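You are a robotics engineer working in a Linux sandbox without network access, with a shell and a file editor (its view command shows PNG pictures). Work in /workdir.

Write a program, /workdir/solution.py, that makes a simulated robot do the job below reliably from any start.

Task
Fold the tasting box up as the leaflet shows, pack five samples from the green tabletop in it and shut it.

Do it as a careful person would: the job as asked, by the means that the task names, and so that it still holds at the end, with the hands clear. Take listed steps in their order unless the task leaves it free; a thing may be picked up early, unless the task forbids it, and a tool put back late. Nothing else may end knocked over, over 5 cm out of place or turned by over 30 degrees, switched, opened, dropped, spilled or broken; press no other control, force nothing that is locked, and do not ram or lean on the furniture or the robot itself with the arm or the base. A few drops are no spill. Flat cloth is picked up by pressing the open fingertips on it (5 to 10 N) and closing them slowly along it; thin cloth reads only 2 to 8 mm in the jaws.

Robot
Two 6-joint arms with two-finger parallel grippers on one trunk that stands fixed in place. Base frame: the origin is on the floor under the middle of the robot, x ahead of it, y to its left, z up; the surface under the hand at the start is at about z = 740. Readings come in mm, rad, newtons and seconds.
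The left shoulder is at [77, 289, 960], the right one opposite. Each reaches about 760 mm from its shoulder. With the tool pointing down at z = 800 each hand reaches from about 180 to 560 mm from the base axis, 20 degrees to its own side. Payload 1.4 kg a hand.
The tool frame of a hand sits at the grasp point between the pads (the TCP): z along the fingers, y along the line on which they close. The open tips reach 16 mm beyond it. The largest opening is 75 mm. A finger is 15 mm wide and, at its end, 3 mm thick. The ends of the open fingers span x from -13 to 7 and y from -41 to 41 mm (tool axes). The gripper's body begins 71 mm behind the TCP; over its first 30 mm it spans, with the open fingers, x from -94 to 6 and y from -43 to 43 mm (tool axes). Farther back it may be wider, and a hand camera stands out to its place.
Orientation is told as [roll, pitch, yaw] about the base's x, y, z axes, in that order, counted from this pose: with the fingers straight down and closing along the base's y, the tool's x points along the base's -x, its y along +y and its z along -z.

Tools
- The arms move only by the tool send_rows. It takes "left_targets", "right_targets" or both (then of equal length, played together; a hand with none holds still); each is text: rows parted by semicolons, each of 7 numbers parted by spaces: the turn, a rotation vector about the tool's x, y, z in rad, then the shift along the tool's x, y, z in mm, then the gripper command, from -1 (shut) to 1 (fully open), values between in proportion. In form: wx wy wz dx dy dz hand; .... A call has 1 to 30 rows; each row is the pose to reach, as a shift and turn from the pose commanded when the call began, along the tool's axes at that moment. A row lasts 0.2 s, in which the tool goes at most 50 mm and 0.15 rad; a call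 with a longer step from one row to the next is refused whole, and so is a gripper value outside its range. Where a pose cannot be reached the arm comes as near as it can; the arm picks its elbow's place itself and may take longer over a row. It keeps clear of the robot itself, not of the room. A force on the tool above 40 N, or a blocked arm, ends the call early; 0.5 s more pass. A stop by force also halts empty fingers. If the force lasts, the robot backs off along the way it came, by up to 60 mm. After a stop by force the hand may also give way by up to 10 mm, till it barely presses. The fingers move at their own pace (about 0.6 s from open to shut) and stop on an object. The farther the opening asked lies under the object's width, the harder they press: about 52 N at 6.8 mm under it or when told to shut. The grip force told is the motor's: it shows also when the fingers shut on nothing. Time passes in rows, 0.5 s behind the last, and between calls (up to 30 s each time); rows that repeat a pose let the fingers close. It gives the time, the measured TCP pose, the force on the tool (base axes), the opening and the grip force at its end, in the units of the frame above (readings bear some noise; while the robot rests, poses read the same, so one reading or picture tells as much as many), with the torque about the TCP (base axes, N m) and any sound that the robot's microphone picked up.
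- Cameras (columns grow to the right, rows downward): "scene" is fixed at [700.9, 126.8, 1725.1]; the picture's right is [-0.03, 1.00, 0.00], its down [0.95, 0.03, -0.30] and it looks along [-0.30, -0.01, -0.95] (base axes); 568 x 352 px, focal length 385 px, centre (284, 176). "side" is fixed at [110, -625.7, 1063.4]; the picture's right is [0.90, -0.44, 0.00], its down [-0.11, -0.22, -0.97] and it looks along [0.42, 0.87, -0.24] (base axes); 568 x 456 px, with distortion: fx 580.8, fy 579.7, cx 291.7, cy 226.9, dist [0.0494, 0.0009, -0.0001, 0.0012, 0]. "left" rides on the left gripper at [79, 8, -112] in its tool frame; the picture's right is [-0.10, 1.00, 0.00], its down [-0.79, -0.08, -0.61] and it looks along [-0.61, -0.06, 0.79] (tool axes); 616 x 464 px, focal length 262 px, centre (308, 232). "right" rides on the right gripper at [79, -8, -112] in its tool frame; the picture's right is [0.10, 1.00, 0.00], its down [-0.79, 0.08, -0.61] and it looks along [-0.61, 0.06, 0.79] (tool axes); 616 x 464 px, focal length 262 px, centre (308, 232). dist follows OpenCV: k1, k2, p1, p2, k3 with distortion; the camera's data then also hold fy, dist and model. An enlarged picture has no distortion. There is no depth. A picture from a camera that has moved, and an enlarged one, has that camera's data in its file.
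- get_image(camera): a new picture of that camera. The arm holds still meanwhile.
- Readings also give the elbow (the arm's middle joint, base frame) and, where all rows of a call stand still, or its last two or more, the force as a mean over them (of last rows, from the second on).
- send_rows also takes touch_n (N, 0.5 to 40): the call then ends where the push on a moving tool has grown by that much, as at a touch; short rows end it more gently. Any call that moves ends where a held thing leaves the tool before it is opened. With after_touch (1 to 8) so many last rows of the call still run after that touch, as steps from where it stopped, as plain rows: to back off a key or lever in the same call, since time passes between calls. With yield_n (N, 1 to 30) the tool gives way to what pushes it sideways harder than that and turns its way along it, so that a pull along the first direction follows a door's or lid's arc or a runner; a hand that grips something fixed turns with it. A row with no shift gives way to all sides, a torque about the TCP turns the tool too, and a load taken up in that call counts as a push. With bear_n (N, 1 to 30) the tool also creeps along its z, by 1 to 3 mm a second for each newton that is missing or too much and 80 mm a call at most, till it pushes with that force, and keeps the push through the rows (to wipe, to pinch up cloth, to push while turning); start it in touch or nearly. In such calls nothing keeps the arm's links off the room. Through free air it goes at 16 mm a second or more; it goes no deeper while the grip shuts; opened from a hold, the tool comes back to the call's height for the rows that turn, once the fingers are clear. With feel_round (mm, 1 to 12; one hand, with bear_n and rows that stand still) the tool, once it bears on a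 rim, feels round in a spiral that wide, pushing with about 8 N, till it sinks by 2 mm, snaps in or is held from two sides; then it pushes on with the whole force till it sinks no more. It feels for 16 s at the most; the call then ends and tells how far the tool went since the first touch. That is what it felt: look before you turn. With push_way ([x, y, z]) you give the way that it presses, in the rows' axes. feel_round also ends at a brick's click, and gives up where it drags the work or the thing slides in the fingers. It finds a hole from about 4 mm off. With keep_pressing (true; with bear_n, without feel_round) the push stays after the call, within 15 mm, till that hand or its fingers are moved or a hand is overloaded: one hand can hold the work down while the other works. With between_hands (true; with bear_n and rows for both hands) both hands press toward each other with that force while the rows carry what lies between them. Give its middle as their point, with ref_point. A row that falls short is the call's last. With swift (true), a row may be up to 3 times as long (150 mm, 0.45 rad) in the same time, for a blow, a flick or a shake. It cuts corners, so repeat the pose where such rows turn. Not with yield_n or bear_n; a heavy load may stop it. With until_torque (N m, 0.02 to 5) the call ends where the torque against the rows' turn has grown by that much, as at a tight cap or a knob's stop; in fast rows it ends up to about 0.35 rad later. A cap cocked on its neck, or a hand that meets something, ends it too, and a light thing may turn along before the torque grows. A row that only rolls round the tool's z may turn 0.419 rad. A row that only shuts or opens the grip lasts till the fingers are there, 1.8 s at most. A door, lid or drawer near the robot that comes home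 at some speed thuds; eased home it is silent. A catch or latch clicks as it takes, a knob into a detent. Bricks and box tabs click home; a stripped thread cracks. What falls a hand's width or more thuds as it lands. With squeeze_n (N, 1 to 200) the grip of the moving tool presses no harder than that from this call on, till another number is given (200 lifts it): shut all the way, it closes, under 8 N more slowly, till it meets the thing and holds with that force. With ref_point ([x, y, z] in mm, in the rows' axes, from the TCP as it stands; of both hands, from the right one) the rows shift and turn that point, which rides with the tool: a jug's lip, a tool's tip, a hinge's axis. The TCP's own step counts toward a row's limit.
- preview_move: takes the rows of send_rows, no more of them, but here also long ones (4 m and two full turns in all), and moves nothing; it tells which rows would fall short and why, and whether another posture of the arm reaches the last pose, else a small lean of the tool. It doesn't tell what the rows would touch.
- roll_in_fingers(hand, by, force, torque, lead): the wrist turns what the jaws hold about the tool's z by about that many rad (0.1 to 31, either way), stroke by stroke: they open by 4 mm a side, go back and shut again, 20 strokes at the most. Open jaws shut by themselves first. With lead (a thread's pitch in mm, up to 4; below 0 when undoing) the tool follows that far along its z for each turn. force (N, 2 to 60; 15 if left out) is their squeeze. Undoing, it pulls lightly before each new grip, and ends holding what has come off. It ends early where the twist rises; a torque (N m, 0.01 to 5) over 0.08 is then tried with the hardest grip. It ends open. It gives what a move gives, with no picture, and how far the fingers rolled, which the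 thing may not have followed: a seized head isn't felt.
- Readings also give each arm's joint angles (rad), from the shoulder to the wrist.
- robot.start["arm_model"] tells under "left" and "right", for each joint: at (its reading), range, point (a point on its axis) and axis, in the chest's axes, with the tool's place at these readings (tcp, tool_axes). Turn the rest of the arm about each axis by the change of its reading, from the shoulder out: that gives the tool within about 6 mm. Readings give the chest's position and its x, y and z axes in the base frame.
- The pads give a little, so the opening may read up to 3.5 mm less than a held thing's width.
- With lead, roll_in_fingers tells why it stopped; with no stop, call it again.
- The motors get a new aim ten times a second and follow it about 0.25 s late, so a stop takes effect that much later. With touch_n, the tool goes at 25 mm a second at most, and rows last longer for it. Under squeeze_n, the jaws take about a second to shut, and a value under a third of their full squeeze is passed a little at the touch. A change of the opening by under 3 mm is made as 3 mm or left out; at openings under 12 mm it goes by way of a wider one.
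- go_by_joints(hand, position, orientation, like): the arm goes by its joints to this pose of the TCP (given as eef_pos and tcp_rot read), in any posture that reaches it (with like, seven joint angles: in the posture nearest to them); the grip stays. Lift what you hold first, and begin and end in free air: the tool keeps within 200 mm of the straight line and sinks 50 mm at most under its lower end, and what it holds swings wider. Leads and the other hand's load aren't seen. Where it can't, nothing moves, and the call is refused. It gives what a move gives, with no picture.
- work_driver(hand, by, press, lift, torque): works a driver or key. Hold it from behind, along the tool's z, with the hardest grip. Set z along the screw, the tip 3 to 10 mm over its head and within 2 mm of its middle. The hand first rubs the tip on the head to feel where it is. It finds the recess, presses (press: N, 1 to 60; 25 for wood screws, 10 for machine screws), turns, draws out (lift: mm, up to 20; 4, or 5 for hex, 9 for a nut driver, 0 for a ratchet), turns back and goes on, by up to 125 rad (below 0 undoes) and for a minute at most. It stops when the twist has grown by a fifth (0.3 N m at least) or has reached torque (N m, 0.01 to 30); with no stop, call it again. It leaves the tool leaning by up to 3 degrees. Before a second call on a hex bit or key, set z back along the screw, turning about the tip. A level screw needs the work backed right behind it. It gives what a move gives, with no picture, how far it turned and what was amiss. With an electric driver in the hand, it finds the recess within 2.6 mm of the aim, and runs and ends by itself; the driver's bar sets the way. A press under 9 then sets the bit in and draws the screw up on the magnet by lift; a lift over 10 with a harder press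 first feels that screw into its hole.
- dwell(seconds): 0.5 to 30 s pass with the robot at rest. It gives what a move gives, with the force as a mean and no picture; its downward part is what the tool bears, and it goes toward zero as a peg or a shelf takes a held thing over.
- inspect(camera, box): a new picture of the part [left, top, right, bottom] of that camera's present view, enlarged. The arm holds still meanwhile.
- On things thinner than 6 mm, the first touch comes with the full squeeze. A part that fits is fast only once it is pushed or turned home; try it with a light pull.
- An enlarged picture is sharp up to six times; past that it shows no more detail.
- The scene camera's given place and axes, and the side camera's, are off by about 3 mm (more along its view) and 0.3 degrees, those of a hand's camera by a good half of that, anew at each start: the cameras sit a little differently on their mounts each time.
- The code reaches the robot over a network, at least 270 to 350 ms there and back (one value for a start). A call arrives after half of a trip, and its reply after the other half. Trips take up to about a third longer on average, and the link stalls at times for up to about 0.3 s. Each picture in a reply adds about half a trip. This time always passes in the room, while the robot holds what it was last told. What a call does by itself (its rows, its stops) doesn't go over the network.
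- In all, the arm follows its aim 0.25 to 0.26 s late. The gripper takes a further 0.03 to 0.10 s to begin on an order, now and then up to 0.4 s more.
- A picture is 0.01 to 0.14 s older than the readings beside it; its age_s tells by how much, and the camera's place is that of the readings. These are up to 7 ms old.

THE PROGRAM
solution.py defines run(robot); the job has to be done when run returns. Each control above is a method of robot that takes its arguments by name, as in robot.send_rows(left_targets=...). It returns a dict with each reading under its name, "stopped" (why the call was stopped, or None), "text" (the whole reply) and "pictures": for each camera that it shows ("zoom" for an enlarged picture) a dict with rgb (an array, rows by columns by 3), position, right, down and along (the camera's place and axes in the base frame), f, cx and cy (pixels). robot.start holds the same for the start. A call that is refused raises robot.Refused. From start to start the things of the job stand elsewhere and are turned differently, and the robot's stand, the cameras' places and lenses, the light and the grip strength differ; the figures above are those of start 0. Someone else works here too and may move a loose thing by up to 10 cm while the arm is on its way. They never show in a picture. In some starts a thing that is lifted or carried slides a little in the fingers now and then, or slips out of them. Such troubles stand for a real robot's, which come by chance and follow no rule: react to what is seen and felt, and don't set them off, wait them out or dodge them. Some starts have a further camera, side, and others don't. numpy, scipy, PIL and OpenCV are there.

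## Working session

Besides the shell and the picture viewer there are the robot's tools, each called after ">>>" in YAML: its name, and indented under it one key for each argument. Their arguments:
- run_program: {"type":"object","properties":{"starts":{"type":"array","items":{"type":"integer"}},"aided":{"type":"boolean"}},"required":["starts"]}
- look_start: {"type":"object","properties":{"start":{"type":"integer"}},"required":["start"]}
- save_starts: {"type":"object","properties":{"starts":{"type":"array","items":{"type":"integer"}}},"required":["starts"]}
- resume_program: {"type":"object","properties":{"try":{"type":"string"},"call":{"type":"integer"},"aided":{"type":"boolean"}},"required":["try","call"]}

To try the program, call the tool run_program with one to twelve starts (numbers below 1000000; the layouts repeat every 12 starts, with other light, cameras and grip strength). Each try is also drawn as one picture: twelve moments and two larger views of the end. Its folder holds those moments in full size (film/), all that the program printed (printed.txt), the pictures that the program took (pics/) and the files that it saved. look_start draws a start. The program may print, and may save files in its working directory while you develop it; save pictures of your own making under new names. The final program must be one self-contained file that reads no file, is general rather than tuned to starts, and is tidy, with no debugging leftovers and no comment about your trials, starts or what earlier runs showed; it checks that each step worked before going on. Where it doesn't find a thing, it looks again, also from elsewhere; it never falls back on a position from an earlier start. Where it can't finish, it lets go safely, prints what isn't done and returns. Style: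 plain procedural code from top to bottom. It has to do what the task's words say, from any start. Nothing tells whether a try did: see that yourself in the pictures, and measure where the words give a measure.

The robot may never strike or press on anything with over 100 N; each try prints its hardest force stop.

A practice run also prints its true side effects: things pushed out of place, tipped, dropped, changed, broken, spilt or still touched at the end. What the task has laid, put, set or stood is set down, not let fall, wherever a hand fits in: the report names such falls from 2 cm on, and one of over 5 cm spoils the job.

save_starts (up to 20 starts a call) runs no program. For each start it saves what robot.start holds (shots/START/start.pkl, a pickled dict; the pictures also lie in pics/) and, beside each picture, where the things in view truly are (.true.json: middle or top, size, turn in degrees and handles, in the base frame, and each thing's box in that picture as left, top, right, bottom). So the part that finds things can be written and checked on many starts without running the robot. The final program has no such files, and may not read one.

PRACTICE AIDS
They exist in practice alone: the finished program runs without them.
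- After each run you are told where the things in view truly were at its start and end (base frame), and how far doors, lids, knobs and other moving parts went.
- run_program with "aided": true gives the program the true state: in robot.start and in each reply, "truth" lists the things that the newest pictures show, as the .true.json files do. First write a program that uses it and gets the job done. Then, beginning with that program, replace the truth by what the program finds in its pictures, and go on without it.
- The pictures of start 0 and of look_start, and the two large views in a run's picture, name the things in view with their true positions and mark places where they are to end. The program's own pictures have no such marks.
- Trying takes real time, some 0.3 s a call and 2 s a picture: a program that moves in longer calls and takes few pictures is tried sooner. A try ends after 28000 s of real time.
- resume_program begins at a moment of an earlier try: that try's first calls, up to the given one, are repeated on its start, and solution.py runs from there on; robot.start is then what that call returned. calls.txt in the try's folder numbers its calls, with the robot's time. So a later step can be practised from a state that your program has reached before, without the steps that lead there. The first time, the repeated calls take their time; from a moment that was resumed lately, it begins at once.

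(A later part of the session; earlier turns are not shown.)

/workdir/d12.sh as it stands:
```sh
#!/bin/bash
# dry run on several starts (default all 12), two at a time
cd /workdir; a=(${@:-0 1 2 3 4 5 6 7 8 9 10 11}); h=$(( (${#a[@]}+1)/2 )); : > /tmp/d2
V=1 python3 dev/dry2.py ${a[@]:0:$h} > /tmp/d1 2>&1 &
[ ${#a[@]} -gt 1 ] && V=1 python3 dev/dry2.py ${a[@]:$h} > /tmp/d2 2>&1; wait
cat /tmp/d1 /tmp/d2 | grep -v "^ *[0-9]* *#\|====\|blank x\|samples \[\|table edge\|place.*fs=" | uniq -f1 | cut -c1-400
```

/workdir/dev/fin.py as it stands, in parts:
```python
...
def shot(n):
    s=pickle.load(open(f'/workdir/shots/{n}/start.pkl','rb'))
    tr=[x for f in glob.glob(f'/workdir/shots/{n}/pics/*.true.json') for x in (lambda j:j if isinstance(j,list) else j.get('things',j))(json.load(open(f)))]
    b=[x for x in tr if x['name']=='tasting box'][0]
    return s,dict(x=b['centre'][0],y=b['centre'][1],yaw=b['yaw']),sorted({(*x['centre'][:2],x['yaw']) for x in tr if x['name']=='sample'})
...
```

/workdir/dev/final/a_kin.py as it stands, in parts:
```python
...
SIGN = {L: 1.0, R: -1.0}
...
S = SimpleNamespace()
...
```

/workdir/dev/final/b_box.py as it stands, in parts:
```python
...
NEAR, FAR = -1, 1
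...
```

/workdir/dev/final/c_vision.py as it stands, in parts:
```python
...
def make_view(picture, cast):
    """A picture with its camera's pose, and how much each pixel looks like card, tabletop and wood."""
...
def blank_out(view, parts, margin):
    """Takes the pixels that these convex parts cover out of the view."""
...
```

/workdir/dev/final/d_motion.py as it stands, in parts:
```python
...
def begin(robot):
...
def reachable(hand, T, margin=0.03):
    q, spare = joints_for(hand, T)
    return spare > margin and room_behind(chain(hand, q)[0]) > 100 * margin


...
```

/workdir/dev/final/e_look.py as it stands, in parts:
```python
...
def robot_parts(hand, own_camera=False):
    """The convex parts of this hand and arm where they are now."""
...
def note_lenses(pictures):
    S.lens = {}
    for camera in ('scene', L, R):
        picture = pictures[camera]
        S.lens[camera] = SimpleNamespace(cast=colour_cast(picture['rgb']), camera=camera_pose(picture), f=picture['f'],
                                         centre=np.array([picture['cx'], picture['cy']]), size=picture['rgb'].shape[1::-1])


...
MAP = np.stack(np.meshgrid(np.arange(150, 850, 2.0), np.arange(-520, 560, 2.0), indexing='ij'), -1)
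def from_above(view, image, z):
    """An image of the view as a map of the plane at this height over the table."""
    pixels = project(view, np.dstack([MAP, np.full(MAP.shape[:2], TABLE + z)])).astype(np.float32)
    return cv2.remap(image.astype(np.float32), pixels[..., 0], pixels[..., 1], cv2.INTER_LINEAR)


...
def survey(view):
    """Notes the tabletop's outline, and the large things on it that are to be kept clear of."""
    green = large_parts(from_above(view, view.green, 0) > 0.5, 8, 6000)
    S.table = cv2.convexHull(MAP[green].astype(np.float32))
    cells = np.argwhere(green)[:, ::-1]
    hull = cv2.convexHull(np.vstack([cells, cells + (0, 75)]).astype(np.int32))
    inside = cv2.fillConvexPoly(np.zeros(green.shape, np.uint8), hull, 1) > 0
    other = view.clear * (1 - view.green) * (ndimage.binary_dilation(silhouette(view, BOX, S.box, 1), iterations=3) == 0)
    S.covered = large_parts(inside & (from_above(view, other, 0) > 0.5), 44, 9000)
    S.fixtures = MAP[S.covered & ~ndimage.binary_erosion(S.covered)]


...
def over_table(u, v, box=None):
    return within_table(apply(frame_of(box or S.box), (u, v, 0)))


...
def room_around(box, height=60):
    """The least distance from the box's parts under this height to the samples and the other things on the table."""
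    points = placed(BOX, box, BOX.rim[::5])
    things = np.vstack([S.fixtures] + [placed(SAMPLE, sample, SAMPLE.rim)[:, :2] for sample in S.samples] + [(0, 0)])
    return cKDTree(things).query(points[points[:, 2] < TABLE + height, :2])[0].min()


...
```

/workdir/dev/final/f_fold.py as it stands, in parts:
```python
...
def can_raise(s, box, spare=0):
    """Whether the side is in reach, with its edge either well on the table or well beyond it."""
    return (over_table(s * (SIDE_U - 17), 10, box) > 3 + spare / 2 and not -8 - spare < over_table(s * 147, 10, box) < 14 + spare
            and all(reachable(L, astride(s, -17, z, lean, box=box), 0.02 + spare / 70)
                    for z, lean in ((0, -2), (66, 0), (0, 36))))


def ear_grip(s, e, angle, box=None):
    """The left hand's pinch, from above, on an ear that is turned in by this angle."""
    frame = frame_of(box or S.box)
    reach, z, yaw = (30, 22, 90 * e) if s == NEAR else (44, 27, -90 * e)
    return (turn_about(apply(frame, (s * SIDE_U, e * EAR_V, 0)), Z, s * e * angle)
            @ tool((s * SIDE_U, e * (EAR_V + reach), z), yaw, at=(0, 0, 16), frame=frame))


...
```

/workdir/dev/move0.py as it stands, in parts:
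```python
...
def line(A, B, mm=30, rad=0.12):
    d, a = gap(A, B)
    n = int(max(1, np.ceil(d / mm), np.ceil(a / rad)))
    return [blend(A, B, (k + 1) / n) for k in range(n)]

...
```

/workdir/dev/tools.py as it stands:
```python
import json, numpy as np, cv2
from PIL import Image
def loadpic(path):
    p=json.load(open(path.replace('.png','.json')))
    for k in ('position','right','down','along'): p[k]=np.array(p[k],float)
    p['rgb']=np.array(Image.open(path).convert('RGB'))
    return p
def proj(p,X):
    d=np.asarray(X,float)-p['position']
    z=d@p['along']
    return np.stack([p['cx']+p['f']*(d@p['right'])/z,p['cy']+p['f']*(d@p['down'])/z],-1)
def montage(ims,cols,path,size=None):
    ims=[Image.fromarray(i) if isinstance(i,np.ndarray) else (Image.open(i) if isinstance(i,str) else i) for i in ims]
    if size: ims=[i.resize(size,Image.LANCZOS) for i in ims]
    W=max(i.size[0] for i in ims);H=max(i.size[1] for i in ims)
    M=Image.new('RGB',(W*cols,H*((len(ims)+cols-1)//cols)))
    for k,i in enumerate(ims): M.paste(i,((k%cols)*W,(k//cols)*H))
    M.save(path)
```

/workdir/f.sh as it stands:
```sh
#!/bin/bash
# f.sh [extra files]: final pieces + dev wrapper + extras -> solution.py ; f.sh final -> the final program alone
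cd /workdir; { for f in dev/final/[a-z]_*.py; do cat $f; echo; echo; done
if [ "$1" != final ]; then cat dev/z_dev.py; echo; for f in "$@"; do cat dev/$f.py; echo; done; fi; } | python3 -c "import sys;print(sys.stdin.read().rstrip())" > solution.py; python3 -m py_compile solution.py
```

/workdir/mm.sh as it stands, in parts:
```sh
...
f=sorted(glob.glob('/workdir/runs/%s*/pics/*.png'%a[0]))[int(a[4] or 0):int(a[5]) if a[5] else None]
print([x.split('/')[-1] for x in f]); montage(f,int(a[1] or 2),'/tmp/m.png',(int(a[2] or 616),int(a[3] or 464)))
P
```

View /workdir/start0/pics/000_scene.png

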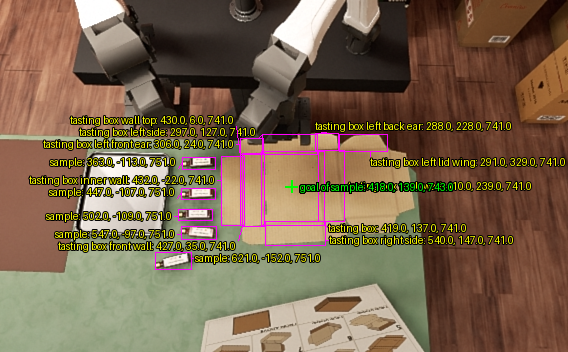

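```bash
cd /workdir && cat > /tmp/wp.py <<'E'
exec(open('/workdir/dev/fin.py').read())
for n in map(int,sys.argv[1:]):
    s,b,sm=shot(n)
    begin(SimpleNamespace(start=s)); note_lenses(s['pictures'])
    S.box=b; S.set={}; S.samples=[dict(x=x,y=y,yaw=w+90) for x,y,w in sm]
    v=make_view(s['pictures']['scene'],S.lens['scene'].cast); blank_out(v,[p for h in SIGN for p in robot_parts(h)],7)
    survey(v)
    print(n,b,sm,'edge',S.table[:,0,0].min(),'left',S.table[:,0,1].max(), S.table[:,0].astype(int).tolist())
    for y in range(120,260,20):
        row=[]
        for x in range(380,460,10):
            B=dict(x=x,y=y,yaw=0)
            row.append('%3.0f%s%s%s%s%s'%(room_around(B),'N' if not can_raise(NEAR,B,2) else '.','F' if not can_raise(FAR,B,2) else '.','s' if over_table(-75,-168,B)<=2 else '.','b' if over_table(0,90,B)<=0 else '.','e' if not reachable(L,ear_grip(FAR,-1,24,B),.05) else '.'))
        print(y,*row)
E
python3 /tmp/wp.py 0 3 10 6 5
```

```text
0 {'x': 419.0, 'y': 137.0, 'yaw': 5.0} [(363.0, -113.0, -84.0), (447.0, -107.0, -86.0), (502.0, -109.0, -87.0), (547.0, -97.0, -93.0), (621.0, -152.0, -75.0)] edge 290.0 left 472.0 [[838, -450], [834, -302], [828, -82], [812, 470], [788, 472], [458, 472], [290, -16], [290, -72], [292, -452], [294, -486], [658, -520], [838, -520]]
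120   1N....   1N....   2N....   2N....   5NF...   3.F..e   3.F..e   1.F..e
140  21N....  20N....  21N....  20N....  21N....  23NF...  19.F..e  16.F..e
160  41N..b.  40N....  41N....  40N....  41N....  41N....  37.F...  36.F..e
180  60N..b.  60N....  61N....  60N....  61N....  59N....  57N....  56.F...
200  80N.sb.  80N..b.  80N....  80N....  80N....  78N....  76N....  74NF...
220 100N.sb. 100N.sb. 100N..b. 100N.... 100N....  97N....  87N....  77N....
240 120N.sb. 120N.sb. 120N..b. 115N.... 105N....  95N....  85N....  75N....
3 {'x': 504.0, 'y': 191.0, 'yaw': 16.0} [(406.0, -59.0, -86.0), (486.0, -72.0, -96.0), (535.0, -68.0, -94.0), (596.0, -65.0, -109.0), (719.0, 3.0, -88.0)] edge 334.0 left 514.0 [[848, 512], [840, 514], [608, 514], [490, 512], [336, 80], [334, 32], [334, 24], [340, -394], [702, -520], [760, -520], [764, -518], [848, -474]]
120   2N.sb.   3N.s..   2N.s..   2N.s..   4NF...   2NF..e   2.F..e   1.F..e
140   1N.sb.   3N.s..   1N.s..   0N.s..   5N....   2NF...   3NF..e   2.F..e
160   1N.sb.   5N.sb.   1N.s..   5N.s..   4N....   2N....   5NF...   3NF..e
180  15N.sb.  15N.sb.  15N.sb.  16N.s..  15N....  14N....  13N....  12NF...
200  33N.sb.  35N.sb.  35N.sb.  36N.sb.  35N....  34N....  33N....  32NF...
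220  53N.sb.  55N.sb.  55N.sb.  56N.sb.  55N....  53N....  53N....  52N....
240  73N.sb.  74N.sb.  75N.sb.  75N.sb.  75N..b.  73N....  73N....  72N....
10 {'x': 499.0, 'y': 162.0, 'yaw': 6.0} [(379.0, -109.0, -89.0), (472.0, -94.0, -104.0), (554.0, -96.0, -76.0), (616.0, -125.0, -87.0), (669.0, -68.0, -97.0)] edge 340.0 left 458.0 [[848, 458], [832, 458], [556, 456], [342, 152], [340, 98], [340, 90], [342, -26], [346, -212], [368, -430], [710, -520], [848, -520]]
120   1N.sb.   2N.s..   2N.s..   3N.s..   3NF...   3.F..e   3.F..e   1.F..e
140  13N.sb.  13N.sb.   9N.s..   7N.s..  10N....   7.F...   8.F..e  11.F..e
160  32N.sb.  31N.sb.  28N.sb.  27N.sb.  28N....  27N....  27.F...  30.F..e
180  52N.sb.  50N.sb.  47N.sb.  47N.sb.  47N..b.  47N....  47N....  49NF...
200  72N.sb.  69N.sb.  67N.sb.  67N.sb.  67N..b.  67N..b.  67N....  69NF...
220  91N.sb.  88N.sb.  87N.sb.  87N.sb.  87N..b.  87N..b.  87N..b.  88N..b.
240 110N.sb. 108N.sb. 107N.sb. 107N.sb. 107N..b. 107N..b. 107N..b. 108N..b.
6 {'x': 487.0, 'y': 185.0, 'yaw': -1.0} [(355.0, -50.0, -76.0), (435.0, -125.0, -100.0), (509.0, -81.0, -97.0), (570.0, -114.0, -87.0), (646.0, -100.0, -72.0)] edge 292.0 left 464.0 [[848, 416], [846, 422], [832, 462], [600, 464], [584, 464], [376, 462], [372, 460], [298, 386], [292, 194], [292, -58], [296, -430], [658, -520], [848, -520]]
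120   1.....   2.....   1.....   1.....   1.F...   1NF..e   2NF..e   1NF..e
140   2.....   8.....   2.....   2.....   0.....   1NF...   3NF..e   1NF..e
160   3.....   4.....   1.....   7.....   2.....   3N....   8NF...   0NF..e
180   6.....   4.....   6.....   4.....   3.....   8N....   6N....   9NF...
200  25.....  23.....  24.....  23.....  23.....  25N....  26N....  27NF...
220  45.....  43.....  43.....  43.....  43.....  44.....  46N....  46N....
240  64.....  63.....  63.....  63.....  63.....  64.....  66N....  66N....
5 {'x': 530.0, 'y': 31.0, 'yaw': 20.0} [(395.0, -220.0, -100.0), (467.0, -202.0, -81.0), (535.0, -242.0, -89.0), (606.0, -278.0, -116.0), (710.0, -226.0, -119.0)] edge 344.0 left 324.0 [[848, 322], [764, 324], [736, 324], [572, 322], [344, -186], [344, -286], [616, -520], [848, -520]]
120  97NFsb.  96NFsb.  95NFsb.  95NFsb.  95NFsb.  95NFsbe  95NFsbe  97NFsbe
140 117NFsb. 115NFsb. 115NFsb. 115NFsb. 115N.sb. 115NFsb. 115NFsbe 117NFsbe
160 137NFsb. 135NFsb. 135NFsb. 135NFsb. 135NFsb. 135N.sb. 135NFsb. 136NFsbe
180 156NFsb. 155NFsb. 155NFsb. 155NFsb. 155NFsb. 155NFsb. 155N.sb. 148NFsb.
200 176NFsb. 175NFsb. 175NFsb. 175NFsb. 175NFsb. 169NFsb. 159NFsb. 149NFsb.
220 196NFsb. 195NFsb. 195NFsb. 191NFsb. 181NFsb. 171NFsb. 161NFsb. 151NFsb.
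240 216NFsb. 212NFsb. 202NFsb. 192NFsb. 182NFsb. 172NFsb. 162NFsb. 152NFsb.
```

```bash
cd /workdir && cat > /tmp/tp.py <<'E'
exec(open('/workdir/dev/fin.py').read())
ims=[]
for n in map(int,sys.argv[1:]):
    s,b,sm=shot(n)
    begin(SimpleNamespace(start=s)); note_lenses(s['pictures'])
    v=make_view(s['pictures']['scene'],S.lens['scene'].cast)
    I=np.dstack([from_above(v,s['pictures']['scene']['rgb'][...,k],0) for k in range(3)]).astype(np.uint8)[:290].copy()
    for x in range(200,800,100): cv2.line(I,(0,(x-150)//2),(6,(x-150)//2),(255,255,0),1); cv2.putText(I,str(x),(8,(x-150)//2+4),0,.35,(255,255,0))
    for y in range(-400,600,200): cv2.putText(I,str(y),((y+520)//2-10,285),0,.35,(255,0,0))
    cv2.putText(I,str(n),(250,15),0,.6,(0,255,255),2)
    ims.append(I)
M=np.vstack([np.hstack(ims[i:i+3]) for i in range(0,len(ims),3)])
cv2.imwrite('/tmp/m.png',M[...,::-1])
E
python3 /tmp/tp.py 0 1 2 3 4 5 6 7 8 9 10 11
```

```text
(no output)
```

View /tmp/m.png

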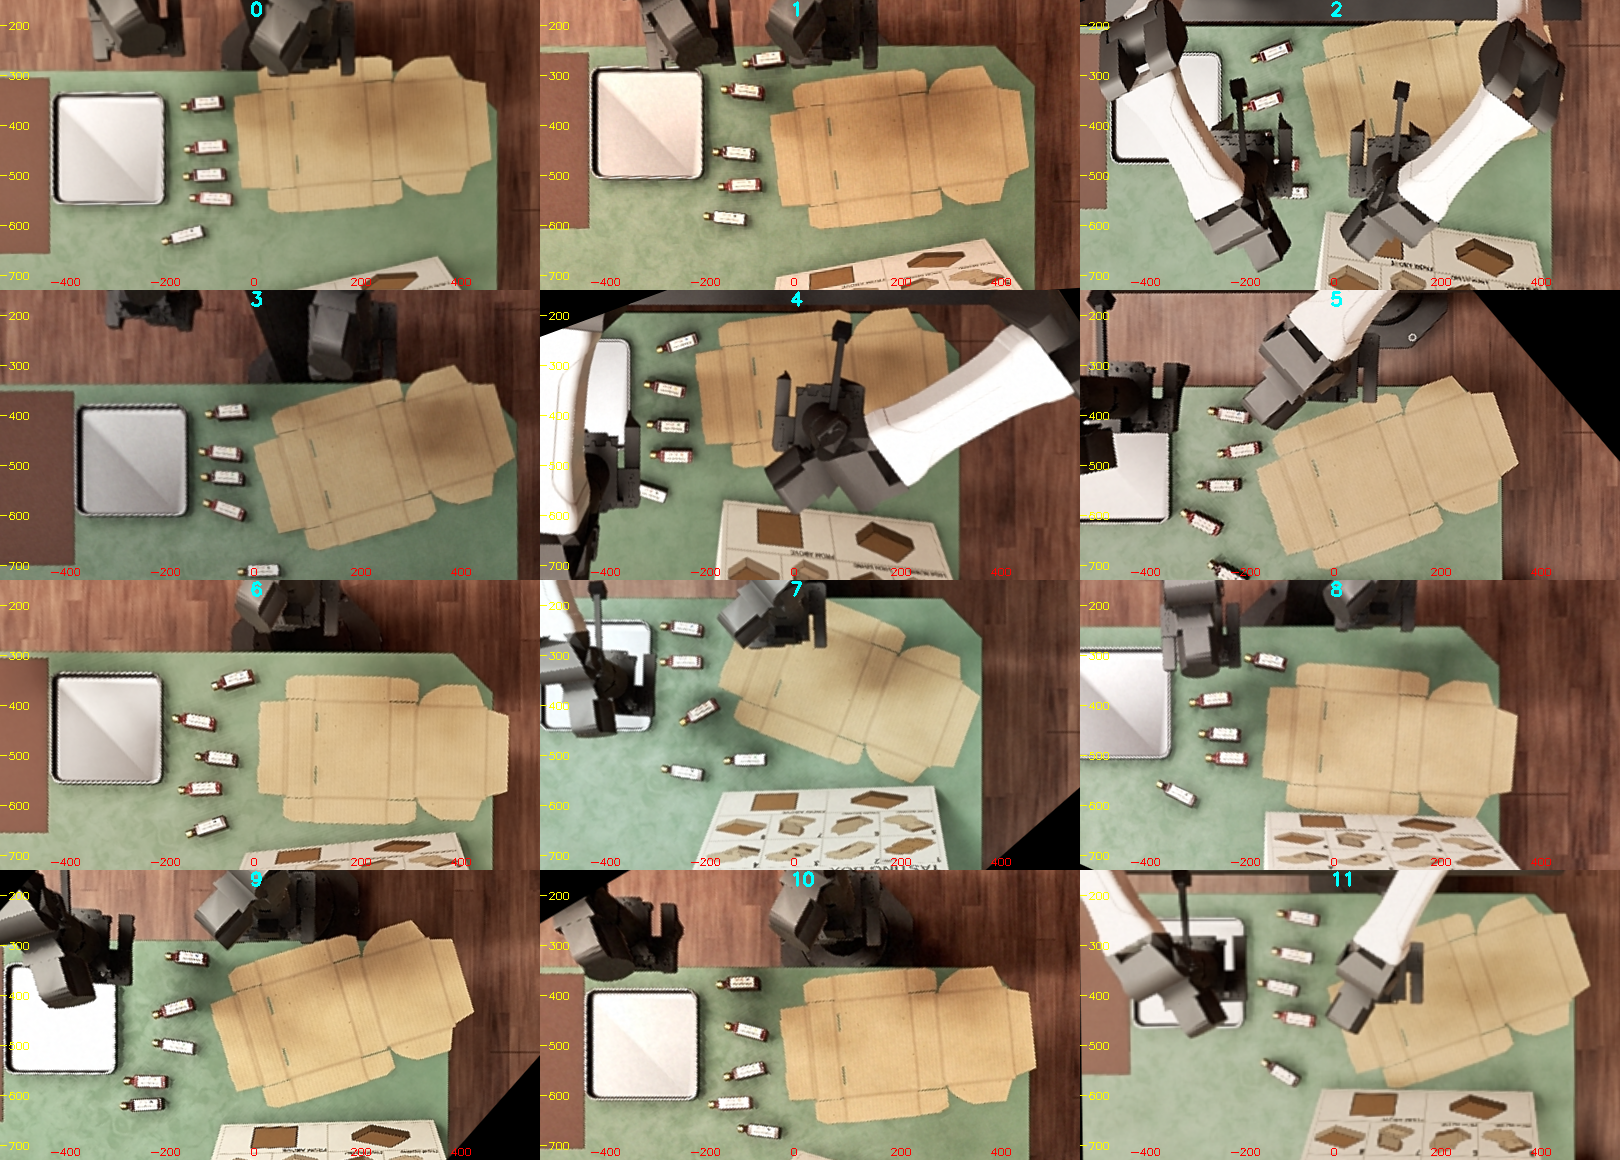

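```bash
cd /workdir && python3 - <<'E'
import re
f='dev/final/e_look.py'; s=open(f).read()
s=s.replace("""    S.table = cv2.convexHull(MAP[green].astype(np.float32))
""","""    corners = cv2.boxPoints(cv2.minAreaRect(MAP[green].astype(np.float32)))
    cut = [a + (b - a) * 85 / np.linalg.norm(b - a) for k in (1, -1) for a, b in zip(corners, np.roll(corners, k, 0))]
    S.table = cv2.convexHull(np.vstack([MAP[green], cut]).astype(np.float32))
""")
open(f,'w').write(s)
E
python3 /tmp/wp.py 0 3 10 5; ./f.sh; time ./d12.sh 0 3 10 5
```

```text
0 {'x': 419.0, 'y': 137.0, 'yaw': 5.0} [(363.0, -113.0, -84.0), (447.0, -107.0, -86.0), (502.0, -109.0, -87.0), (547.0, -97.0, -93.0), (621.0, -152.0, -75.0)] edge 287.58896 left 473.5272 [[838, -450], [833, 388], [812, 470], [788, 472], [748, 473], [372, 471], [287, 386], [290, -72], [292, -452], [294, -486], [377, -522], [753, -520], [838, -520]]
120   1.....   1.....   2.....   2.....   5.F...   3NF..e   3NF..e   1NF..e
140  21.....  20.....  21.....  20.....  21.....  23NF...  19NF..e  16NF..e
160  41.....  40.....  41.....  40.....  41.....  41N....  37NF...  36NF..e
180  60.....  60.....  61.....  60.....  61.....  59N....  57N....  56NF...
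200  80.....  80.....  80.....  80.....  80.....  78N....  76N....  74NF...
220 100..... 100..... 100..... 100..... 100.....  97N....  87N....  77N....
240 120..... 120..... 120..... 115..... 105.....  95N....  85N....  75N....
3 {'x': 504.0, 'y': 191.0, 'yaw': 16.0} [(406.0, -59.0, -86.0), (486.0, -72.0, -96.0), (535.0, -68.0, -94.0), (596.0, -65.0, -109.0), (719.0, 3.0, -88.0)] edge 334.0 left 514.0 [[848, 512], [840, 514], [419, 514], [334, 429], [334, -435], [419, -520], [763, -520], [848, -474]]
120   2N.s..   3N.s..   2N.s..   2N.s..   4.F...   2.F..e   2.F..e   1.F..e
140   1N.s..   3N.s..   1N.s..   0N.s..   5.....   2.F...   3.F..e   2.F..e
160   1N.s..   5N.s..   1N.s..   5N.s..   4.....   2.....   5.F...   3.F..e
180  15N.s..  15N.s..  15N.s..  16N.s..  15.....  14.....  13.....  12.F...
200  33N.s..  35N.s..  35N.s..  36N.s..  35.....  34.....  33.....  32.F...
220  53N.s..  55N.s..  55N.s..  56N.s..  55.....  53.....  53.....  52.....
240  73N.s..  74N.s..  75N.s..  75N.s..  75.....  73.....  73.....  72.....
10 {'x': 499.0, 'y': 162.0, 'yaw': 6.0} [(379.0, -109.0, -89.0), (472.0, -94.0, -104.0), (554.0, -96.0, -76.0), (616.0, -125.0, -87.0), (669.0, -68.0, -97.0)] edge 340.0 left 458.0 [[848, 458], [425, 458], [340, 373], [340, -435], [425, -520], [848, -520]]
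120   1N.s..   2N.s..   2N.s..   3N.s..   3NF...   3.F..e   3.F..e   1.F..e
140  13N.s..  13N.s..   9N.s..   7N.s..  10N....   7.F...   8.F..e  11.F..e
160  32N.s..  31N.s..  28N.s..  27N.s..  28N....  27.....  27.F...  30.F..e
180  52N.s..  50N.s..  47N.s..  47N.s..  47N....  47.....  47.....  49.F...
200  72N.s..  69N.s..  67N.s..  67N.s..  67N....  67.....  67.....  69.F...
220  91N.s..  88N.s..  87N.s..  87N.s..  87N....  87.....  87.....  88.....
240 110N.s.. 108N.s.. 107N.s.. 107N.s.. 107N.... 107..... 107..... 108.....
5 {'x': 530.0, 'y': 31.0, 'yaw': 20.0} [(395.0, -220.0, -100.0), (467.0, -202.0, -81.0), (535.0, -242.0, -89.0), (606.0, -278.0, -116.0), (710.0, -226.0, -119.0)] edge 344.0 left 324.0 [[848, 322], [764, 324], [429, 324], [344, 239], [344, -435], [429, -520], [848, -520]]
120  97N.s..  96N.s..  95N.s..  95N.s..  95NFs..  95.F..e  95.F..e  97.F..e
140 117N.s.. 115N.s.. 115N.s.. 115N.s.. 115N.s.. 115.F... 115.F..e 117.F..e
160 137N.s.. 135N.s.. 135N.s.. 135N.s.. 135N.s.. 135..... 135.F... 136.F..e
180 156N.s.. 155N.s.. 155N.s.. 155N.s.. 155N.s.. 155..... 155..... 148.F...
200 176N.sb. 175N.sb. 175N.s.. 175N.s.. 175N.s.. 169..... 159..... 149.F...
220 196N.sb. 195N.sb. 195N.sb. 191N.sb. 181N.s.. 171..... 161..... 151.....
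240 216N.sb. 212N.sb. 202N.sb. 192N.sb. 182N.sb. 172N..b. 162N..b. 152...b.
reached END pb#4 rs#11 tei#103 ff#137 wall 25
== start 0 time 388 calls 157 pics 54 cpu 25 {('fold_front', 'hands'): (18, 149)}
   4 place x=395 y=160 yaw=0 room 41
reached END pb#4 rs#11 tei#101 ff#142 wall 25
== start 3 time 401 calls 163 pics 58 cpu 25 {('fold_front', 'hands'): (18, 155)}
   4 place x=430 y=200 yaw=0 room 33
reached END pb#4 rs#11 tei#103 ff#144 wall 25
== start 10 time 402 calls 165 pics 58 cpu 25 {('fold_front', 'hands'): (18, 157)}
   4 place x=430 y=170 yaw=0 room 36
reached END pb#4 rs#12 tei#104 ff#138 wall 23
== start 5 time 396 calls 159 pics 54 cpu 23 {('fold_front', 'hands'): (18, 151)}
   5 place x=430 y=170 yaw=0 room 145
real	0m50.704s
user	1m37.835s
sys	0m1.225s
```

>>> run_program:
  starts: [0,1,5,7]
  aided: true

```text
start 0: the program ran to its end; ended at 24 s after 6 calls; force stops 0; side effects: none; picture: runs/048_start0/film.png
truly, at the start (base frame, mm): tasting box middle [419.0, 137.0, 741.0], turned 5.0 degrees; sample middle [547.0, -97.0, 751.0], turned -93.0 degrees; tasting box inside top [418.0, 139.0, 743.0], turned 5.0 degrees; sample middle [363.0, -113.0, 751.0], turned -84.0 degrees; sample middle [502.0, -109.0, 751.0], turned -87.0 degrees; sample middle [447.0, -107.0, 751.0], turned -86.0 degrees; sample middle [621.0, -152.0, 751.0], turned -75.0 degrees; tasting box left side middle [297.0, 127.0, 741.0], turned to -0.0 degrees (shut 90.0, open 0.0); tasting box left front ear middle [306.0, 24.0, 741.0], turned to -0.0 degrees (shut 90.0, open 0.0); tasting box left back ear middle [288.0, 228.0, 741.0], turned to 0.0 degrees (shut 90.0, open 0.0); tasting box front wall middle [427.0, 35.0, 741.0], turned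 to -0.0 degrees (shut 90.0, open 0.0); tasting box wall top middle [430.0, 6.0, 741.0], turned to 0.0 degrees (shut 90.0, open 0.0); tasting box back wall middle [410.0, 239.0, 741.0], turned to 0.0 degrees (shut 90.0, open 0.0); tasting box inner wall middle [432.0, -22.0, 741.0], turned to 0.0 degrees (shut 90.0, open 0.0); tasting box left lid wing middle [291.0, 329.0, 741.0], turned to 0.0 degrees (shut 90.0, open 0.0); tasting box right side middle [540.0, 147.0, 741.0], turned to -0.0 degrees (shut 90.0, open 0.0)
truly, at the end (base frame, mm): tasting box middle [419.0, 137.0, 741.0], turned 5.0 degrees; sample middle [547.0, -97.0, 751.0], turned -93.0 degrees; tasting box inside top [418.0, 139.0, 743.0], turned 5.0 degrees; sample middle [363.0, -113.0, 751.0], turned -84.0 degrees; sample middle [502.0, -109.0, 751.0], turned -87.0 degrees; sample middle [447.0, -107.0, 751.0], turned -86.0 degrees; sample middle [621.0, -152.0, 751.0], turned -75.0 degrees; tasting box left lid wing middle [291.0, 329.0, 741.0], turned to 0.0 degrees (shut 90.0, open 0.0); tasting box lid flap middle [394.0, 428.0, 741.0], turned to -0.0 degrees (shut 90.0, open 0.0); tasting box lid middle [402.0, 335.0, 741.0], turned to 0.0 degrees (shut 90.0, open 0.0); tasting box left back ear middle [288.0, 228.0, 741.0], turned to 0.0 degrees (shut 90.0, open 0.0); salver middle [450.0, -298.0, 750.0], turned -90.0 degrees; tasting box back wall middle [410.0, 239.0, 741.0], turned to 0.0 degrees (shut 90.0, open 0.0); tasting box right lid wing middle [513.0, 348.0, 741.0], turned to 0.0 degrees (shut 90.0, open 0.0); tasting box left side middle [297.0, 127.0, 741.0], turned to -0.0 degrees (shut 90.0, open 0.0); tasting box right back ear middle [532.0, 249.0, 741.0], turned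 to 0.0 degrees (shut 90.0, open 0.0)
truly, parts that move: tasting box left side turns from 90 (shut) to 0 (open) degrees: -0 at the start, -0 to -0 on the way, -0 at the end; tasting box left front ear turns from 90 (shut) to 0 (open) degrees: -0 at the start, -0 to -0 on the way, -0 at the end; tasting box left back ear turns from 90 (shut) to 0 (open) degrees: 0 at the start, 0 to 0 on the way, 0 at the end; tasting box front wall turns from 90 (shut) to 0 (open) degrees: -0 at the start, -0 to -0 on the way, -0 at the end; tasting box wall top turns from 90 (shut) to 0 (open) degrees: 0 at the start, 0 to 0 on the way, 0 at the end; tasting box back wall turns from 90 (shut) to 0 (open) degrees: 0 at the start, 0 to 0 on the way, 0 at the end; tasting box inner wall turns from 90 (shut) to 0 (open) degrees: 0 at the start, 0 to 0 on the way, 0 at the end; tasting box left lid wing turns from 90 (shut) to 0 (open) degrees: 0 at the start, 0 to 0 on the way, 0 at the end
STUCK in get_ready the blank was not found

start 1: the program ran to its end; ended at 369 s after 140 calls; force stops 0; side effects: none; picture: runs/048_start1/film.png
truly, at the start (base frame, mm): tasting box middle [448.0, 135.0, 741.0], turned 7.0 degrees; sample middle [459.0, -127.0, 751.0], turned -95.0 degrees; tasting box inside top [448.0, 137.0, 743.0], turned 7.0 degrees; sample middle [586.0, -145.0, 751.0], turned -96.0 degrees; sample middle [337.0, -111.0, 751.0], turned -96.0 degrees; sample middle [277.0, -69.0, 751.0], turned -82.0 degrees; sample middle [523.0, -116.0, 751.0], turned -88.0 degrees; tasting box left side middle [327.0, 120.0, 741.0], turned to -0.0 degrees (shut 90.0, open 0.0); tasting box left front ear middle [340.0, 18.0, 741.0], turned to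 -0.0 degrees (shut 90.0, open 0.0); tasting box left back ear middle [314.0, 221.0, 741.0], turned to 0.0 degrees (shut 90.0, open 0.0); tasting box front wall middle [461.0, 34.0, 741.0], turned to -0.0 degrees (shut 90.0, open 0.0); tasting box wall top middle [464.0, 5.0, 741.0], turned to 0.0 degrees (shut 90.0, open 0.0); tasting box inner wall middle [468.0, -23.0, 741.0], turned to 0.0 degrees (shut 90.0, open 0.0); tasting box back wall middle [435.0, 237.0, 741.0], turned to 0.0 degrees (shut 90.0, open 0.0); salver middle [400.0, -298.0, 750.0], turned -90.0 degrees; tasting box left lid wing middle [312.0, 322.0, 741.0], turned to 0.0 degrees (shut 90.0, open 0.0)
truly, at the end (base frame, mm): tasting box middle [417.0, 153.0, 742.0], turned 5.0 degrees; sample middle [459.0, -127.0, 751.0], turned -95.0 degrees; tasting box inside top [416.0, 155.0, 743.0], turned 5.0 degrees; sample middle [586.0, -145.0, 751.0], turned -96.0 degrees; sample middle [337.0, -111.0, 751.0], turned -96.0 degrees; sample middle [277.0, -69.0, 751.0], turned -82.0 degrees; sample middle [523.0, -116.0, 751.0], turned -88.0 degrees; tasting box lid flap middle [393.0, 444.0, 741.0], turned to -0.0 degrees (shut 90.0, open 0.0); tasting box left lid wing middle [289.0, 346.0, 742.0], turned to 0.0 degrees (shut 90.0, open 0.0); tasting box lid middle [400.0, 352.0, 741.0], turned to 0.0 degrees (shut 90.0, open 0.0); salver middle [400.0, -298.0, 750.0], turned -90.0 degrees; tasting box left back ear middle [287.0, 245.0, 742.0], turned to 0.1 degrees (shut 90.0, open 0.0); tasting box back wall middle [408.0, 255.0, 742.0], turned to -0.0 degrees (shut 90.0, open 0.0); tasting box right lid wing middle [511.0, 364.0, 742.0], turned to 0.1 degrees (shut 90.0, open 0.0); tasting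 box right back ear middle [530.0, 264.0, 742.0], turned to 0.1 degrees (shut 90.0, open 0.0); tasting box left side middle [295.0, 143.0, 742.0], turned to 0.1 degrees (shut 90.0, open 0.0)
truly, parts that move: tasting box left side turns from 90 (shut) to 0 (open) degrees: -0 at the start, -0 to 0.1 on the way, 0.1 at the end; tasting box left front ear turns from 90 (shut) to 0 (open) degrees: -0 at the start, -0 to -0 on the way, -0 at the end; tasting box left back ear turns from 90 (shut) to 0 (open) degrees: 0 at the start, 0 to 0.1 on the way, 0.1 at the end; tasting box front wall turns from 90 (shut) to 0 (open) degrees: -0 at the start, -0 to 0.1 on the way, 0.1 at the end; tasting box wall top turns from 90 (shut) to 0 (open) degrees: 0 at the start, 0 to 0 on the way, 0 at the end; tasting box inner wall turns from 90 (shut) to 0 (open) degrees: 0 at the start, 0 to 0 on the way, 0 at the end; tasting box back wall turns from 90 (shut) to 0 (open) degrees: 0 at the start, 0 to 0 on the way, -0 at the end; tasting box left lid wing turns from 90 (shut) to 0 (open) degrees: 0 at the start, 0 to 0 on the way, 0 at the end
STUCK in place_blank the box was lost from sight pb#69

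start 5: the program ran to its end; ended at 387 s after 177 calls; force stops 0; side effects: none; picture: runs/048_start5/film.png
truly, at the start (base frame, mm): tasting box middle [530.0, 31.0, 741.0], turned 20.0 degrees; sample middle [467.0, -202.0, 751.0], turned -81.0 degrees; tasting box inside top [530.0, 32.0, 743.0], turned 20.0 degrees; sample middle [710.0, -226.0, 751.0], turned -119.0 degrees; sample middle [535.0, -242.0, 751.0], turned -89.0 degrees; sample middle [395.0, -220.0, 751.0], turned -100.0 degrees; sample middle [606.0, -278.0, 751.0], turned -116.0 degrees; tasting box left back ear middle [381.0, 86.0, 741.0], turned to 0.0 degrees (shut 90.0, open 0.0); tasting box left side middle [415.0, -10.0, 741.0], turned to -0.0 degrees (shut 90.0, open 0.0); tasting box left lid wing middle [357.0, 184.0, 741.0], turned to 0.0 degrees (shut 90.0, open 0.0); tasting box left front ear middle [450.0, -107.0, 741.0], turned to -0.0 degrees (shut 90.0, open 0.0); tasting box back wall middle [496.0, 127.0, 741.0], turned to 0.0 degrees (shut 90.0, open 0.0); tasting box lid middle [463.0, 219.0, 741.0], turned to 0.0 degrees (shut 90.0, open 0.0); salver middle [500.0, -448.0, 750.0], turned -90.0 degrees; tasting box inner wall middle [584.0, -119.0, 741.0], turned to 0.0 degrees (shut 90.0, open 0.0); tasting box wall top middle [574.0, -93.0, 741.0], turned to 0.0 degrees (shut 90.0, open 0.0)
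truly, at the end (base frame, mm): tasting box middle [421.0, 169.0, 741.0], turned -1.0 degrees; sample middle [467.0, -202.0, 751.0], turned -81.0 degrees; tasting box inside top [421.0, 171.0, 743.0], turned -1.0 degrees; sample middle [710.0, -226.0, 751.0], turned -119.0 degrees; sample middle [535.0, -242.0, 751.0], turned -89.0 degrees; sample middle [395.0, -220.0, 751.0], turned -100.0 degrees; sample middle [606.0, -278.0, 751.0], turned -116.0 degrees; tasting box right side middle [521.0, 168.0, 767.0], turned to 82.9 degrees (shut 90.0, open 0.0); tasting box back wall middle [423.0, 271.0, 742.0], turned to 0.1 degrees (shut 90.0, open 0.0); tasting box right back ear middle [523.0, 269.0, 767.0], turned to -0.0 degrees (shut 90.0, open 0.0); tasting box left side middle [299.0, 171.0, 742.0], turned to 0.0 degrees (shut 90.0, open 0.0); tasting box front wall middle [420.0, 67.0, 742.0], turned to 0.0 degrees (shut 90.0, open 0.0); tasting box left back ear middle [301.0, 273.0, 742.0], turned to 0.1 degrees (shut 90.0, open 0.0); tasting box right front ear middle [520.0, 65.0, 767.0], turned to -0.1 degrees (shut 90.0, open 0.0); tasting box wall top middle [420.0, 38.0, 742.0], turned to -0.0 degrees (shut 90.0, open 0.0); tasting box lid middle [424.0, 368.0, 741.0], turned to -0.4 degrees (shut 90.0, open 0.0)
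truly, parts that move: tasting box left back ear turns from 90 (shut) to 0 (open) degrees: 0 at the start, 0 to 0.3 on the way, 0.1 at the end; tasting box left side turns from 90 (shut) to 0 (open) degrees: -0 at the start, -0 to 0.1 on the way, 0 at the end; tasting box left lid wing turns from 90 (shut) to 0 (open) degrees: 0 at the start, 0 to 0 on the way, 0 at the end; tasting box left front ear turns from 90 (shut) to 0 (open) degrees: -0 at the start, -0.3 to -0 on the way, -0.3 at the end; tasting box back wall turns from 90 (shut) to 0 (open) degrees: 0 at the start, 0 to 0.2 on the way, 0.1 at the end; tasting box lid turns from 90 (shut) to 0 (open) degrees: 0 at the start, -1.2 to 0 on the way, -0.4 at the end; tasting box inner wall turns from 90 (shut) to 0 (open) degrees: 0 at the start, 0 to 0.1 on the way, 0 at the end; tasting box wall top turns from 90 (shut) to 0 (open) degrees: 0 at the start, 0 to 0.1 on the way, -0 at the end
placing the blank: the left hand cannot reach there; looking again
STUCK in raise_sides placing the blank pb#68 rs#89

start 7: the program ran to its end; ended at 248 s after 108 calls; force stops 0; side effects: none; picture: runs/048_start7/film.png
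truly, at the start (base frame, mm): tasting box middle [348.0, 45.0, 741.0], turned -21.0 degrees; sample middle [540.0, -226.0, 751.0], turned -100.0 degrees; tasting box inside top [349.0, 47.0, 743.0], turned -21.0 degrees; sample middle [423.0, -194.0, 751.0], turned -61.0 degrees; sample middle [256.0, -227.0, 751.0], turned -97.0 degrees; sample middle [516.0, -102.0, 751.0], turned -88.0 degrees; sample middle [323.0, -228.0, 751.0], turned -91.0 degrees; tasting box left front ear middle [198.0, -8.0, 741.0], turned to -0.0 degrees (shut 90.0, open 0.0); tasting box front wall middle [312.0, -51.0, 741.0], turned to -0.0 degrees (shut 90.0, open 0.0); tasting box left side middle [234.0, 88.0, 741.0], turned to -0.0 degrees (shut 90.0, open 0.0); tasting box wall top middle [302.0, -78.0, 741.0], turned to 0.0 degrees (shut 90.0, open 0.0); tasting box inner wall middle [292.0, -104.0, 741.0], turned to 0.0 degrees (shut 90.0, open 0.0); salver middle [350.0, -398.0, 750.0], turned -90.0 degrees; tasting box left back ear middle [270.0, 183.0, 741.0], turned to 0.0 degrees (shut 90.0, open 0.0); tasting box right front ear middle [426.0, -94.0, 741.0], turned to -0.0 degrees (shut 90.0, open 0.0); tasting box back wall middle [384.0, 141.0, 741.0], turned to 0.0 degrees (shut 90.0, open 0.0)
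truly, at the end (base frame, mm): tasting box middle [381.0, 147.0, 741.0], turned -19.0 degrees; sample middle [540.0, -226.0, 751.0], turned -100.0 degrees; tasting box inside top [381.0, 149.0, 743.0], turned -19.0 degrees; sample middle [423.0, -194.0, 751.0], turned -61.0 degrees; sample middle [256.0, -227.0, 751.0], turned -97.0 degrees; sample middle [516.0, -102.0, 751.0], turned -88.0 degrees; sample middle [323.0, -228.0, 751.0], turned -91.0 degrees; tasting box back wall middle [414.0, 244.0, 742.0], turned to 0.0 degrees (shut 90.0, open 0.0); tasting box left back ear middle [298.0, 283.0, 742.0], turned to 0.2 degrees (shut 90.0, open 0.0); tasting box left side middle [265.0, 187.0, 742.0], turned to 0.2 degrees (shut 90.0, open 0.0); tasting box right back ear middle [529.0, 204.0, 742.0], turned to 0.2 degrees (shut 90.0, open 0.0); tasting box right side middle [496.0, 108.0, 742.0], turned to 0.2 degrees (shut 90.0, open 0.0); tasting box lid middle [445.0, 336.0, 742.0], turned to -0.0 degrees (shut 90.0, open 0.0); tasting box front wall middle [348.0, 51.0, 742.0], turned to 0.0 degrees (shut 90.0, open 0.0); tasting box left lid wing middle [341.0, 375.0, 742.0], turned to 0.0 degrees (shut 90.0, open 0.0); tasting box wall top middle [338.0, 23.0, 742.0], turned to 0.0 degrees (shut 90.0, open 0.0)
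truly, parts that move: tasting box left front ear turns from 90 (shut) to 0 (open) degrees: -0 at the start, -0 to -0 on the way, -0 at the end; tasting box front wall turns from 90 (shut) to 0 (open) degrees: -0 at the start, -0 to -0 on the way, 0 at the end; tasting box left side turns from 90 (shut) to 0 (open) degrees: -0 at the start, -0 to 0.2 on the way, 0.2 at the end; tasting box wall top turns from 90 (shut) to 0 (open) degrees: 0 at the start, 0 to 0 on the way, 0 at the end; tasting box inner wall turns from 90 (shut) to 0 (open) degrees: 0 at the start, 0 to 0 on the way, 0 at the end; tasting box left back ear turns from 90 (shut) to 0 (open) degrees: 0 at the start, 0 to 0.2 on the way, 0.2 at the end; tasting box right front ear turns from 90 (shut) to 0 (open) degrees: -0 at the start, -0 to -0 on the way, -0 at the end; tasting box back wall turns from 90 (shut) to 0 (open) degrees: 0 at the start, 0 to 0.1 on the way, 0 at the end
STUCK in place_blank placing the blank pb#67
```

```bash
cd /workdir && for s in 1 7; do echo "=== $s"; grep -v "^ *[0-9]*     \[" runs/048_start$s/verb.txt | cut -c1-190 | head -34; done
```

```text
=== 1
   3 blank x=449 y=138 yaw=7
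   3 table edge 231.05048 left 473.9015
   3 samples [[523, -118, 2], [276, -71, 8], [336, -114, -6], [587, -147, -4], [458, -130, -2]]
  90 cal left True 14 [3.  1.5 1.5 4.6 1.8 1.9 1.1 2.7 2.7 5.4 3.3 1.6 1.3 2. ] fric [ 5.2 19.7 15.3 13.2 14.3  9.4]
  98 blank x=449 y=137 yaw=7
 170 cal right True 14 [ 1.9  2.2  2.6  2.3  0.9  3.  12.3  1.6  1.5  1.1  1.1  1.7  1.4  3.5] fric [ 3.6 19.  14.1 11.9 13.4 11.7]
 176 blank x=449 y=137 yaw=7
 176 samples [[276, -71, 10], [523, -118, 2], [336, -113, -6], [587, -147, -5], [458, -130, -3]]
 176 ==== #69 place_blank
 176 place x=405 y=160 yaw=0 room 36
 184   #70 slide l[-13  34  69] e[-3 -1 -1] F[-8  4  0] w74.9 N0 | TRUE [([448.0, 135.0, 741.0], 7.0, 0)] 
 190   #74 let_go l[ -9  32 111] e[ 1 -3 -4] F[-1  0 -3] w74.9 N0 | TRUE [([448.0, 135.0, 741.0], 7.0, 0)] 
 195   #75 slide l[-126  362  195] e[-1  1  0] F[5 4 3] w74.9 N0 r[-247 -594  194] e[-1 -3 -1] F[-3  2 -1] w74.9 N0 | TRUE [([448.0, 135.0, 741.0], 7.0, 0)] 
 195 #76 look l moved 0: x=449 y=137 yaw=7 | TRUE [([448.0, 135.0, 741.0], 7.0, 0)] 
 208   #78 slide l[-42  53   4] e[  5 -11   1] F[ 7 -5  7] w74.6 N0 | TRUE [([422.0, 149.0, 741.0], 5.0, 0)] 
 210   #79 slide l[-8 28 68] e[ 2 -7 -2] F[-1  0 -3] w74.9 N0 | TRUE [([422.0, 149.0, 741.0], 5.0, 0)] 
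 216   #83 let_go l[-10  30 112] e[ 0 -5 -3] F[-1 -1 -3] w74.9 N0 | TRUE [([422.0, 149.0, 741.0], 5.0, 0)] 
 221   #84 slide l[-124  320  194] e[ 1  0 -1] F[6 4 3] w74.9 N0 r[-125 -644  194] e[ 0 -4 -1] F[-2  2 -1] w74.9 N0 | TRUE [([422.0, 149.0, 741.0], 5.0, 0)] 
 221 #85 look l moved 23: x=423 y=146 yaw=5 | TRUE [([422.0, 149.0, 741.0], 5.0, 0)] 
 229   #86 slide l[-12  31  70] e[-2 -4  0] F[-7  4  1] w74.9 N0 | TRUE [([422.0, 149.0, 741.0], 5.0, 0)] 
 234   #90 let_go l[ -9  31 113] e[ 1 -4 -2] F[-1  1 -3] w74.9 N0 | TRUE [([422.0, 149.0, 741.0], 5.0, 0)] 
 239   #91 slide l[-112  345  195] e[0 0 0] F[5 4 2] w74.9 N0 r[-202 -615  194] e[-1 -4 -1] F[-2  2 -1] w74.9 N0 | TRUE [([422.0, 149.0, 741.0], 5.0, 0)] 
 239 #92 look l moved 0: x=423 y=146 yaw=5 | TRUE [([422.0, 149.0, 741.0], 5.0, 0)] 
 252   #94 slide l[-17  37   4] e[  7 -14   1] F[ 6 -5  7] w74.6 N0 | TRUE [([418.0, 151.0, 741.0], 5.0, 0)] 
 254   #95 slide l[-6 28 69] e[ 4 -7 -1] F[-2 -1 -3] w74.9 N0 | TRUE [([418.0, 152.0, 742.0], 5.0, 0)] 
 259   #99 let_go l[-10  30 113] e[ 0 -5 -2] F[-2  0 -3] w74.9 N0 | TRUE [([418.0, 152.0, 742.0], 5.0, 0)] 
 264   #100 slide l[-125  320  194] e[ 0  0 -1] F[5 4 2] w74.9 N0 r[-125 -645  194] e[ 0 -5 -1] F[-2  0  0] w74.9 N0 | TRUE [([418.0, 152.0, 742.0], 5.0, 0)] 
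 264 #101 look l moved 18: x=420 y=149 yaw=5 | TRUE [([418.0, 152.0, 742.0], 5.0, 0)] 
 272   #102 slide l[-11  33  67] e[-1 -2 -3] F[0 0 4] w74.9 N0 | TRUE [([418.0, 152.0, 742.0], 5.0, 0)] 
 277   #106 let_go l[ -9  32 112] e[ 1 -3 -3] F[-2  0 -3] w74.9 N0 | TRUE [([418.0, 152.0, 742.0], 5.0, 0)] 
 282   #107 slide l[-112  342  195] e[-1  1  0] F[6 4 2] w74.9 N0 r[-194 -620  194] e[-1 -5 -1] F[-1  1  0] w74.9 N0 | TRUE [([418.0, 152.0, 742.0], 5.0, 0)] 
 282 #108 look l moved 0: x=420 y=149 yaw=5 | TRUE [([418.0, 152.0, 742.0], 5.0, 0)] 
 295   #110 slide l[-14  35   4] e[  7 -13   1] F[ 7 -6  7] w74.6 N0 | TRUE [([418.0, 152.0, 741.0], 5.0, 0)] 
 297   #111 slide l[-7 28 68] e[ 3 -7 -2] F[ 0 -1 -2] w74.9 N0 | TRUE [([417.0, 152.0, 742.0], 5.0, 0)] 
=== 7
   4 blank x=343 y=41 yaw=-21
   4 table edge 184.0 left 362.0
   4 samples [[248, -235, -7], [417, -200, 29], [534, -233, -10], [316, -236, 1], [510, -110, 2]]
  76 cal left True 14 [1.5 1.6 1.1 1.9 2.3 0.9 0.9 3.1 1.4 0.9 1.4 3.4 1.  1.9] fric [ 4.  14.9 11.5 11.6 11.9 10.9]
  84 blank x=343 y=41 yaw=-21
 160 cal right True 14 [3.4 1.7 1.8 1.  1.3 1.2 3.  1.7 1.1 1.5 1.1 1.4 1.4 1. ] fric [ 4.9 20.8 15.5 12.6 13.9  9.5]
 168 blank x=343 y=41 yaw=-21
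 168 samples [[248, -235, -7], [417, -200, 29], [534, -233, -10], [315, -236, 1], [510, -109, 1]]
 168 ==== #67 place_blank
 168 place x=390 y=160 yaw=0 room 27
 177   #68 slide l[-11  34  71] e[-1 -1  1] F[0 1 3] w75.0 N0 | TRUE [([348.0, 45.0, 741.0], -21.0, 0)] 
 177 #70 look l moved 1: x=344 y=40 yaw=-21 | TRUE [([348.0, 45.0, 741.0], -21.0, 0)] 
 186   #71 slide l[-20 149   1] e[ 0 -8 -2] F[-9  1  9] w74.8 N0 | TRUE [([367.0, 136.0, 741.0], -20.0, 0)] 
 188   #72 slide l[-7 32 68] e[ 3 -3 -2] F[-2  0 -3] w75.0 N0 | TRUE [([369.0, 137.0, 742.0], -20.0, 0)] 
 188 #75 look l moved 38: x=364 y=132 yaw=-20 | TRUE [([369.0, 137.0, 742.0], -20.0, 0)] 
 192   #76 slide l[-11  37  68] e[-1  2 -2] F[ 7 -2  0] w75.0 N0 | TRUE [([369.0, 137.0, 742.0], -20.0, 0)] 
 192 #78 look l moved 1: x=364 y=132 yaw=-20 | TRUE [([369.0, 137.0, 742.0], -20.0, 0)] 
 200   #79 slide l[-7 56  1] e[ 0 -8 -2] F[-8  0  9] w74.8 N0 | TRUE [([375.0, 143.0, 741.0], -19.0, 0)] 
 202   #80 slide l[-7 30 67] e[ 3 -5 -3] F[-1  0 -3] w75.0 N0 | TRUE [([376.0, 144.0, 741.0], -19.0, 0)] 
 202 #83 look l moved 28: x=372 y=139 yaw=-19 | TRUE [([376.0, 144.0, 741.0], -19.0, 0)] 
 206   #84 slide l[-12  34  68] e[-2 -1 -2] F[ 6 -3 -2] w75.0 N0 | TRUE [([376.0, 144.0, 741.0], -19.0, 0)] 
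 206 #86 look l moved 1: x=372 y=138 yaw=-19 | TRUE [([376.0, 144.0, 741.0], -19.0, 0)] 
 213   #87 slide l[-10  49   1] e[ 1 -7 -2] F[-10   0  10] w74.8 N0 | TRUE [([380.0, 146.0, 741.0], -19.0, 0)] 
 215   #88 slide l[-6 30 67] e[ 4 -5 -3] F[-2  0 -3] w75.0 N0 | TRUE [([380.0, 146.0, 741.0], -19.0, 0)] 
 215 #91 look l moved 23: x=376 y=142 yaw=-19 | TRUE [([380.0, 146.0, 741.0], -19.0, 0)] 
 220   #92 slide l[-11  35  68] e[-1  0 -2] F[ 7 -2 -1] w75.0 N0 | TRUE [([380.0, 146.0, 741.0], -19.0, 0)] 
 220 #94 look l moved 1: x=376 y=141 yaw=-19 | TRUE [([380.0, 146.0, 741.0], -19.0, 0)] 
 227   #95 slide l[-13  46   1] e[ 1 -6 -2] F[-7  1  9] w75.0 N0 | TRUE [([380.0, 146.0, 741.0], -19.0, 0)] 
 229   #96 slide l[-7 31 65] e[ 3 -4 -5] F[-1  0 -2] w75.0 N0 | TRUE [([381.0, 147.0, 741.0], -19.0, 0)] 
 229 #99 look l moved 23: x=376 y=142 yaw=-19 | TRUE [([381.0, 147.0, 741.0], -19.0, 0)] 
 234   #100 slide l[-11  36  67] e[-1  1 -3] F[ 7 -2  0] w75.0 N0 | TRUE [([381.0, 147.0, 741.0], -19.0, 0)] 
 234 #102 look l moved 0: x=377 y=142 yaw=-19 | TRUE [([381.0, 147.0, 741.0], -19.0, 0)] 
 240   #103 slide l[-14  45   1] e[ 1 -6 -2] F[-8  2  8] w75.0 N0 | TRUE [([380.0, 147.0, 741.0], -19.0, 0)] 
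 242   #104 slide l[-6 31 69] e[ 4 -4 -1] F[-1  0 -3] w75.0 N0 | TRUE [([381.0, 147.0, 741.0], -19.0, 0)] 
```

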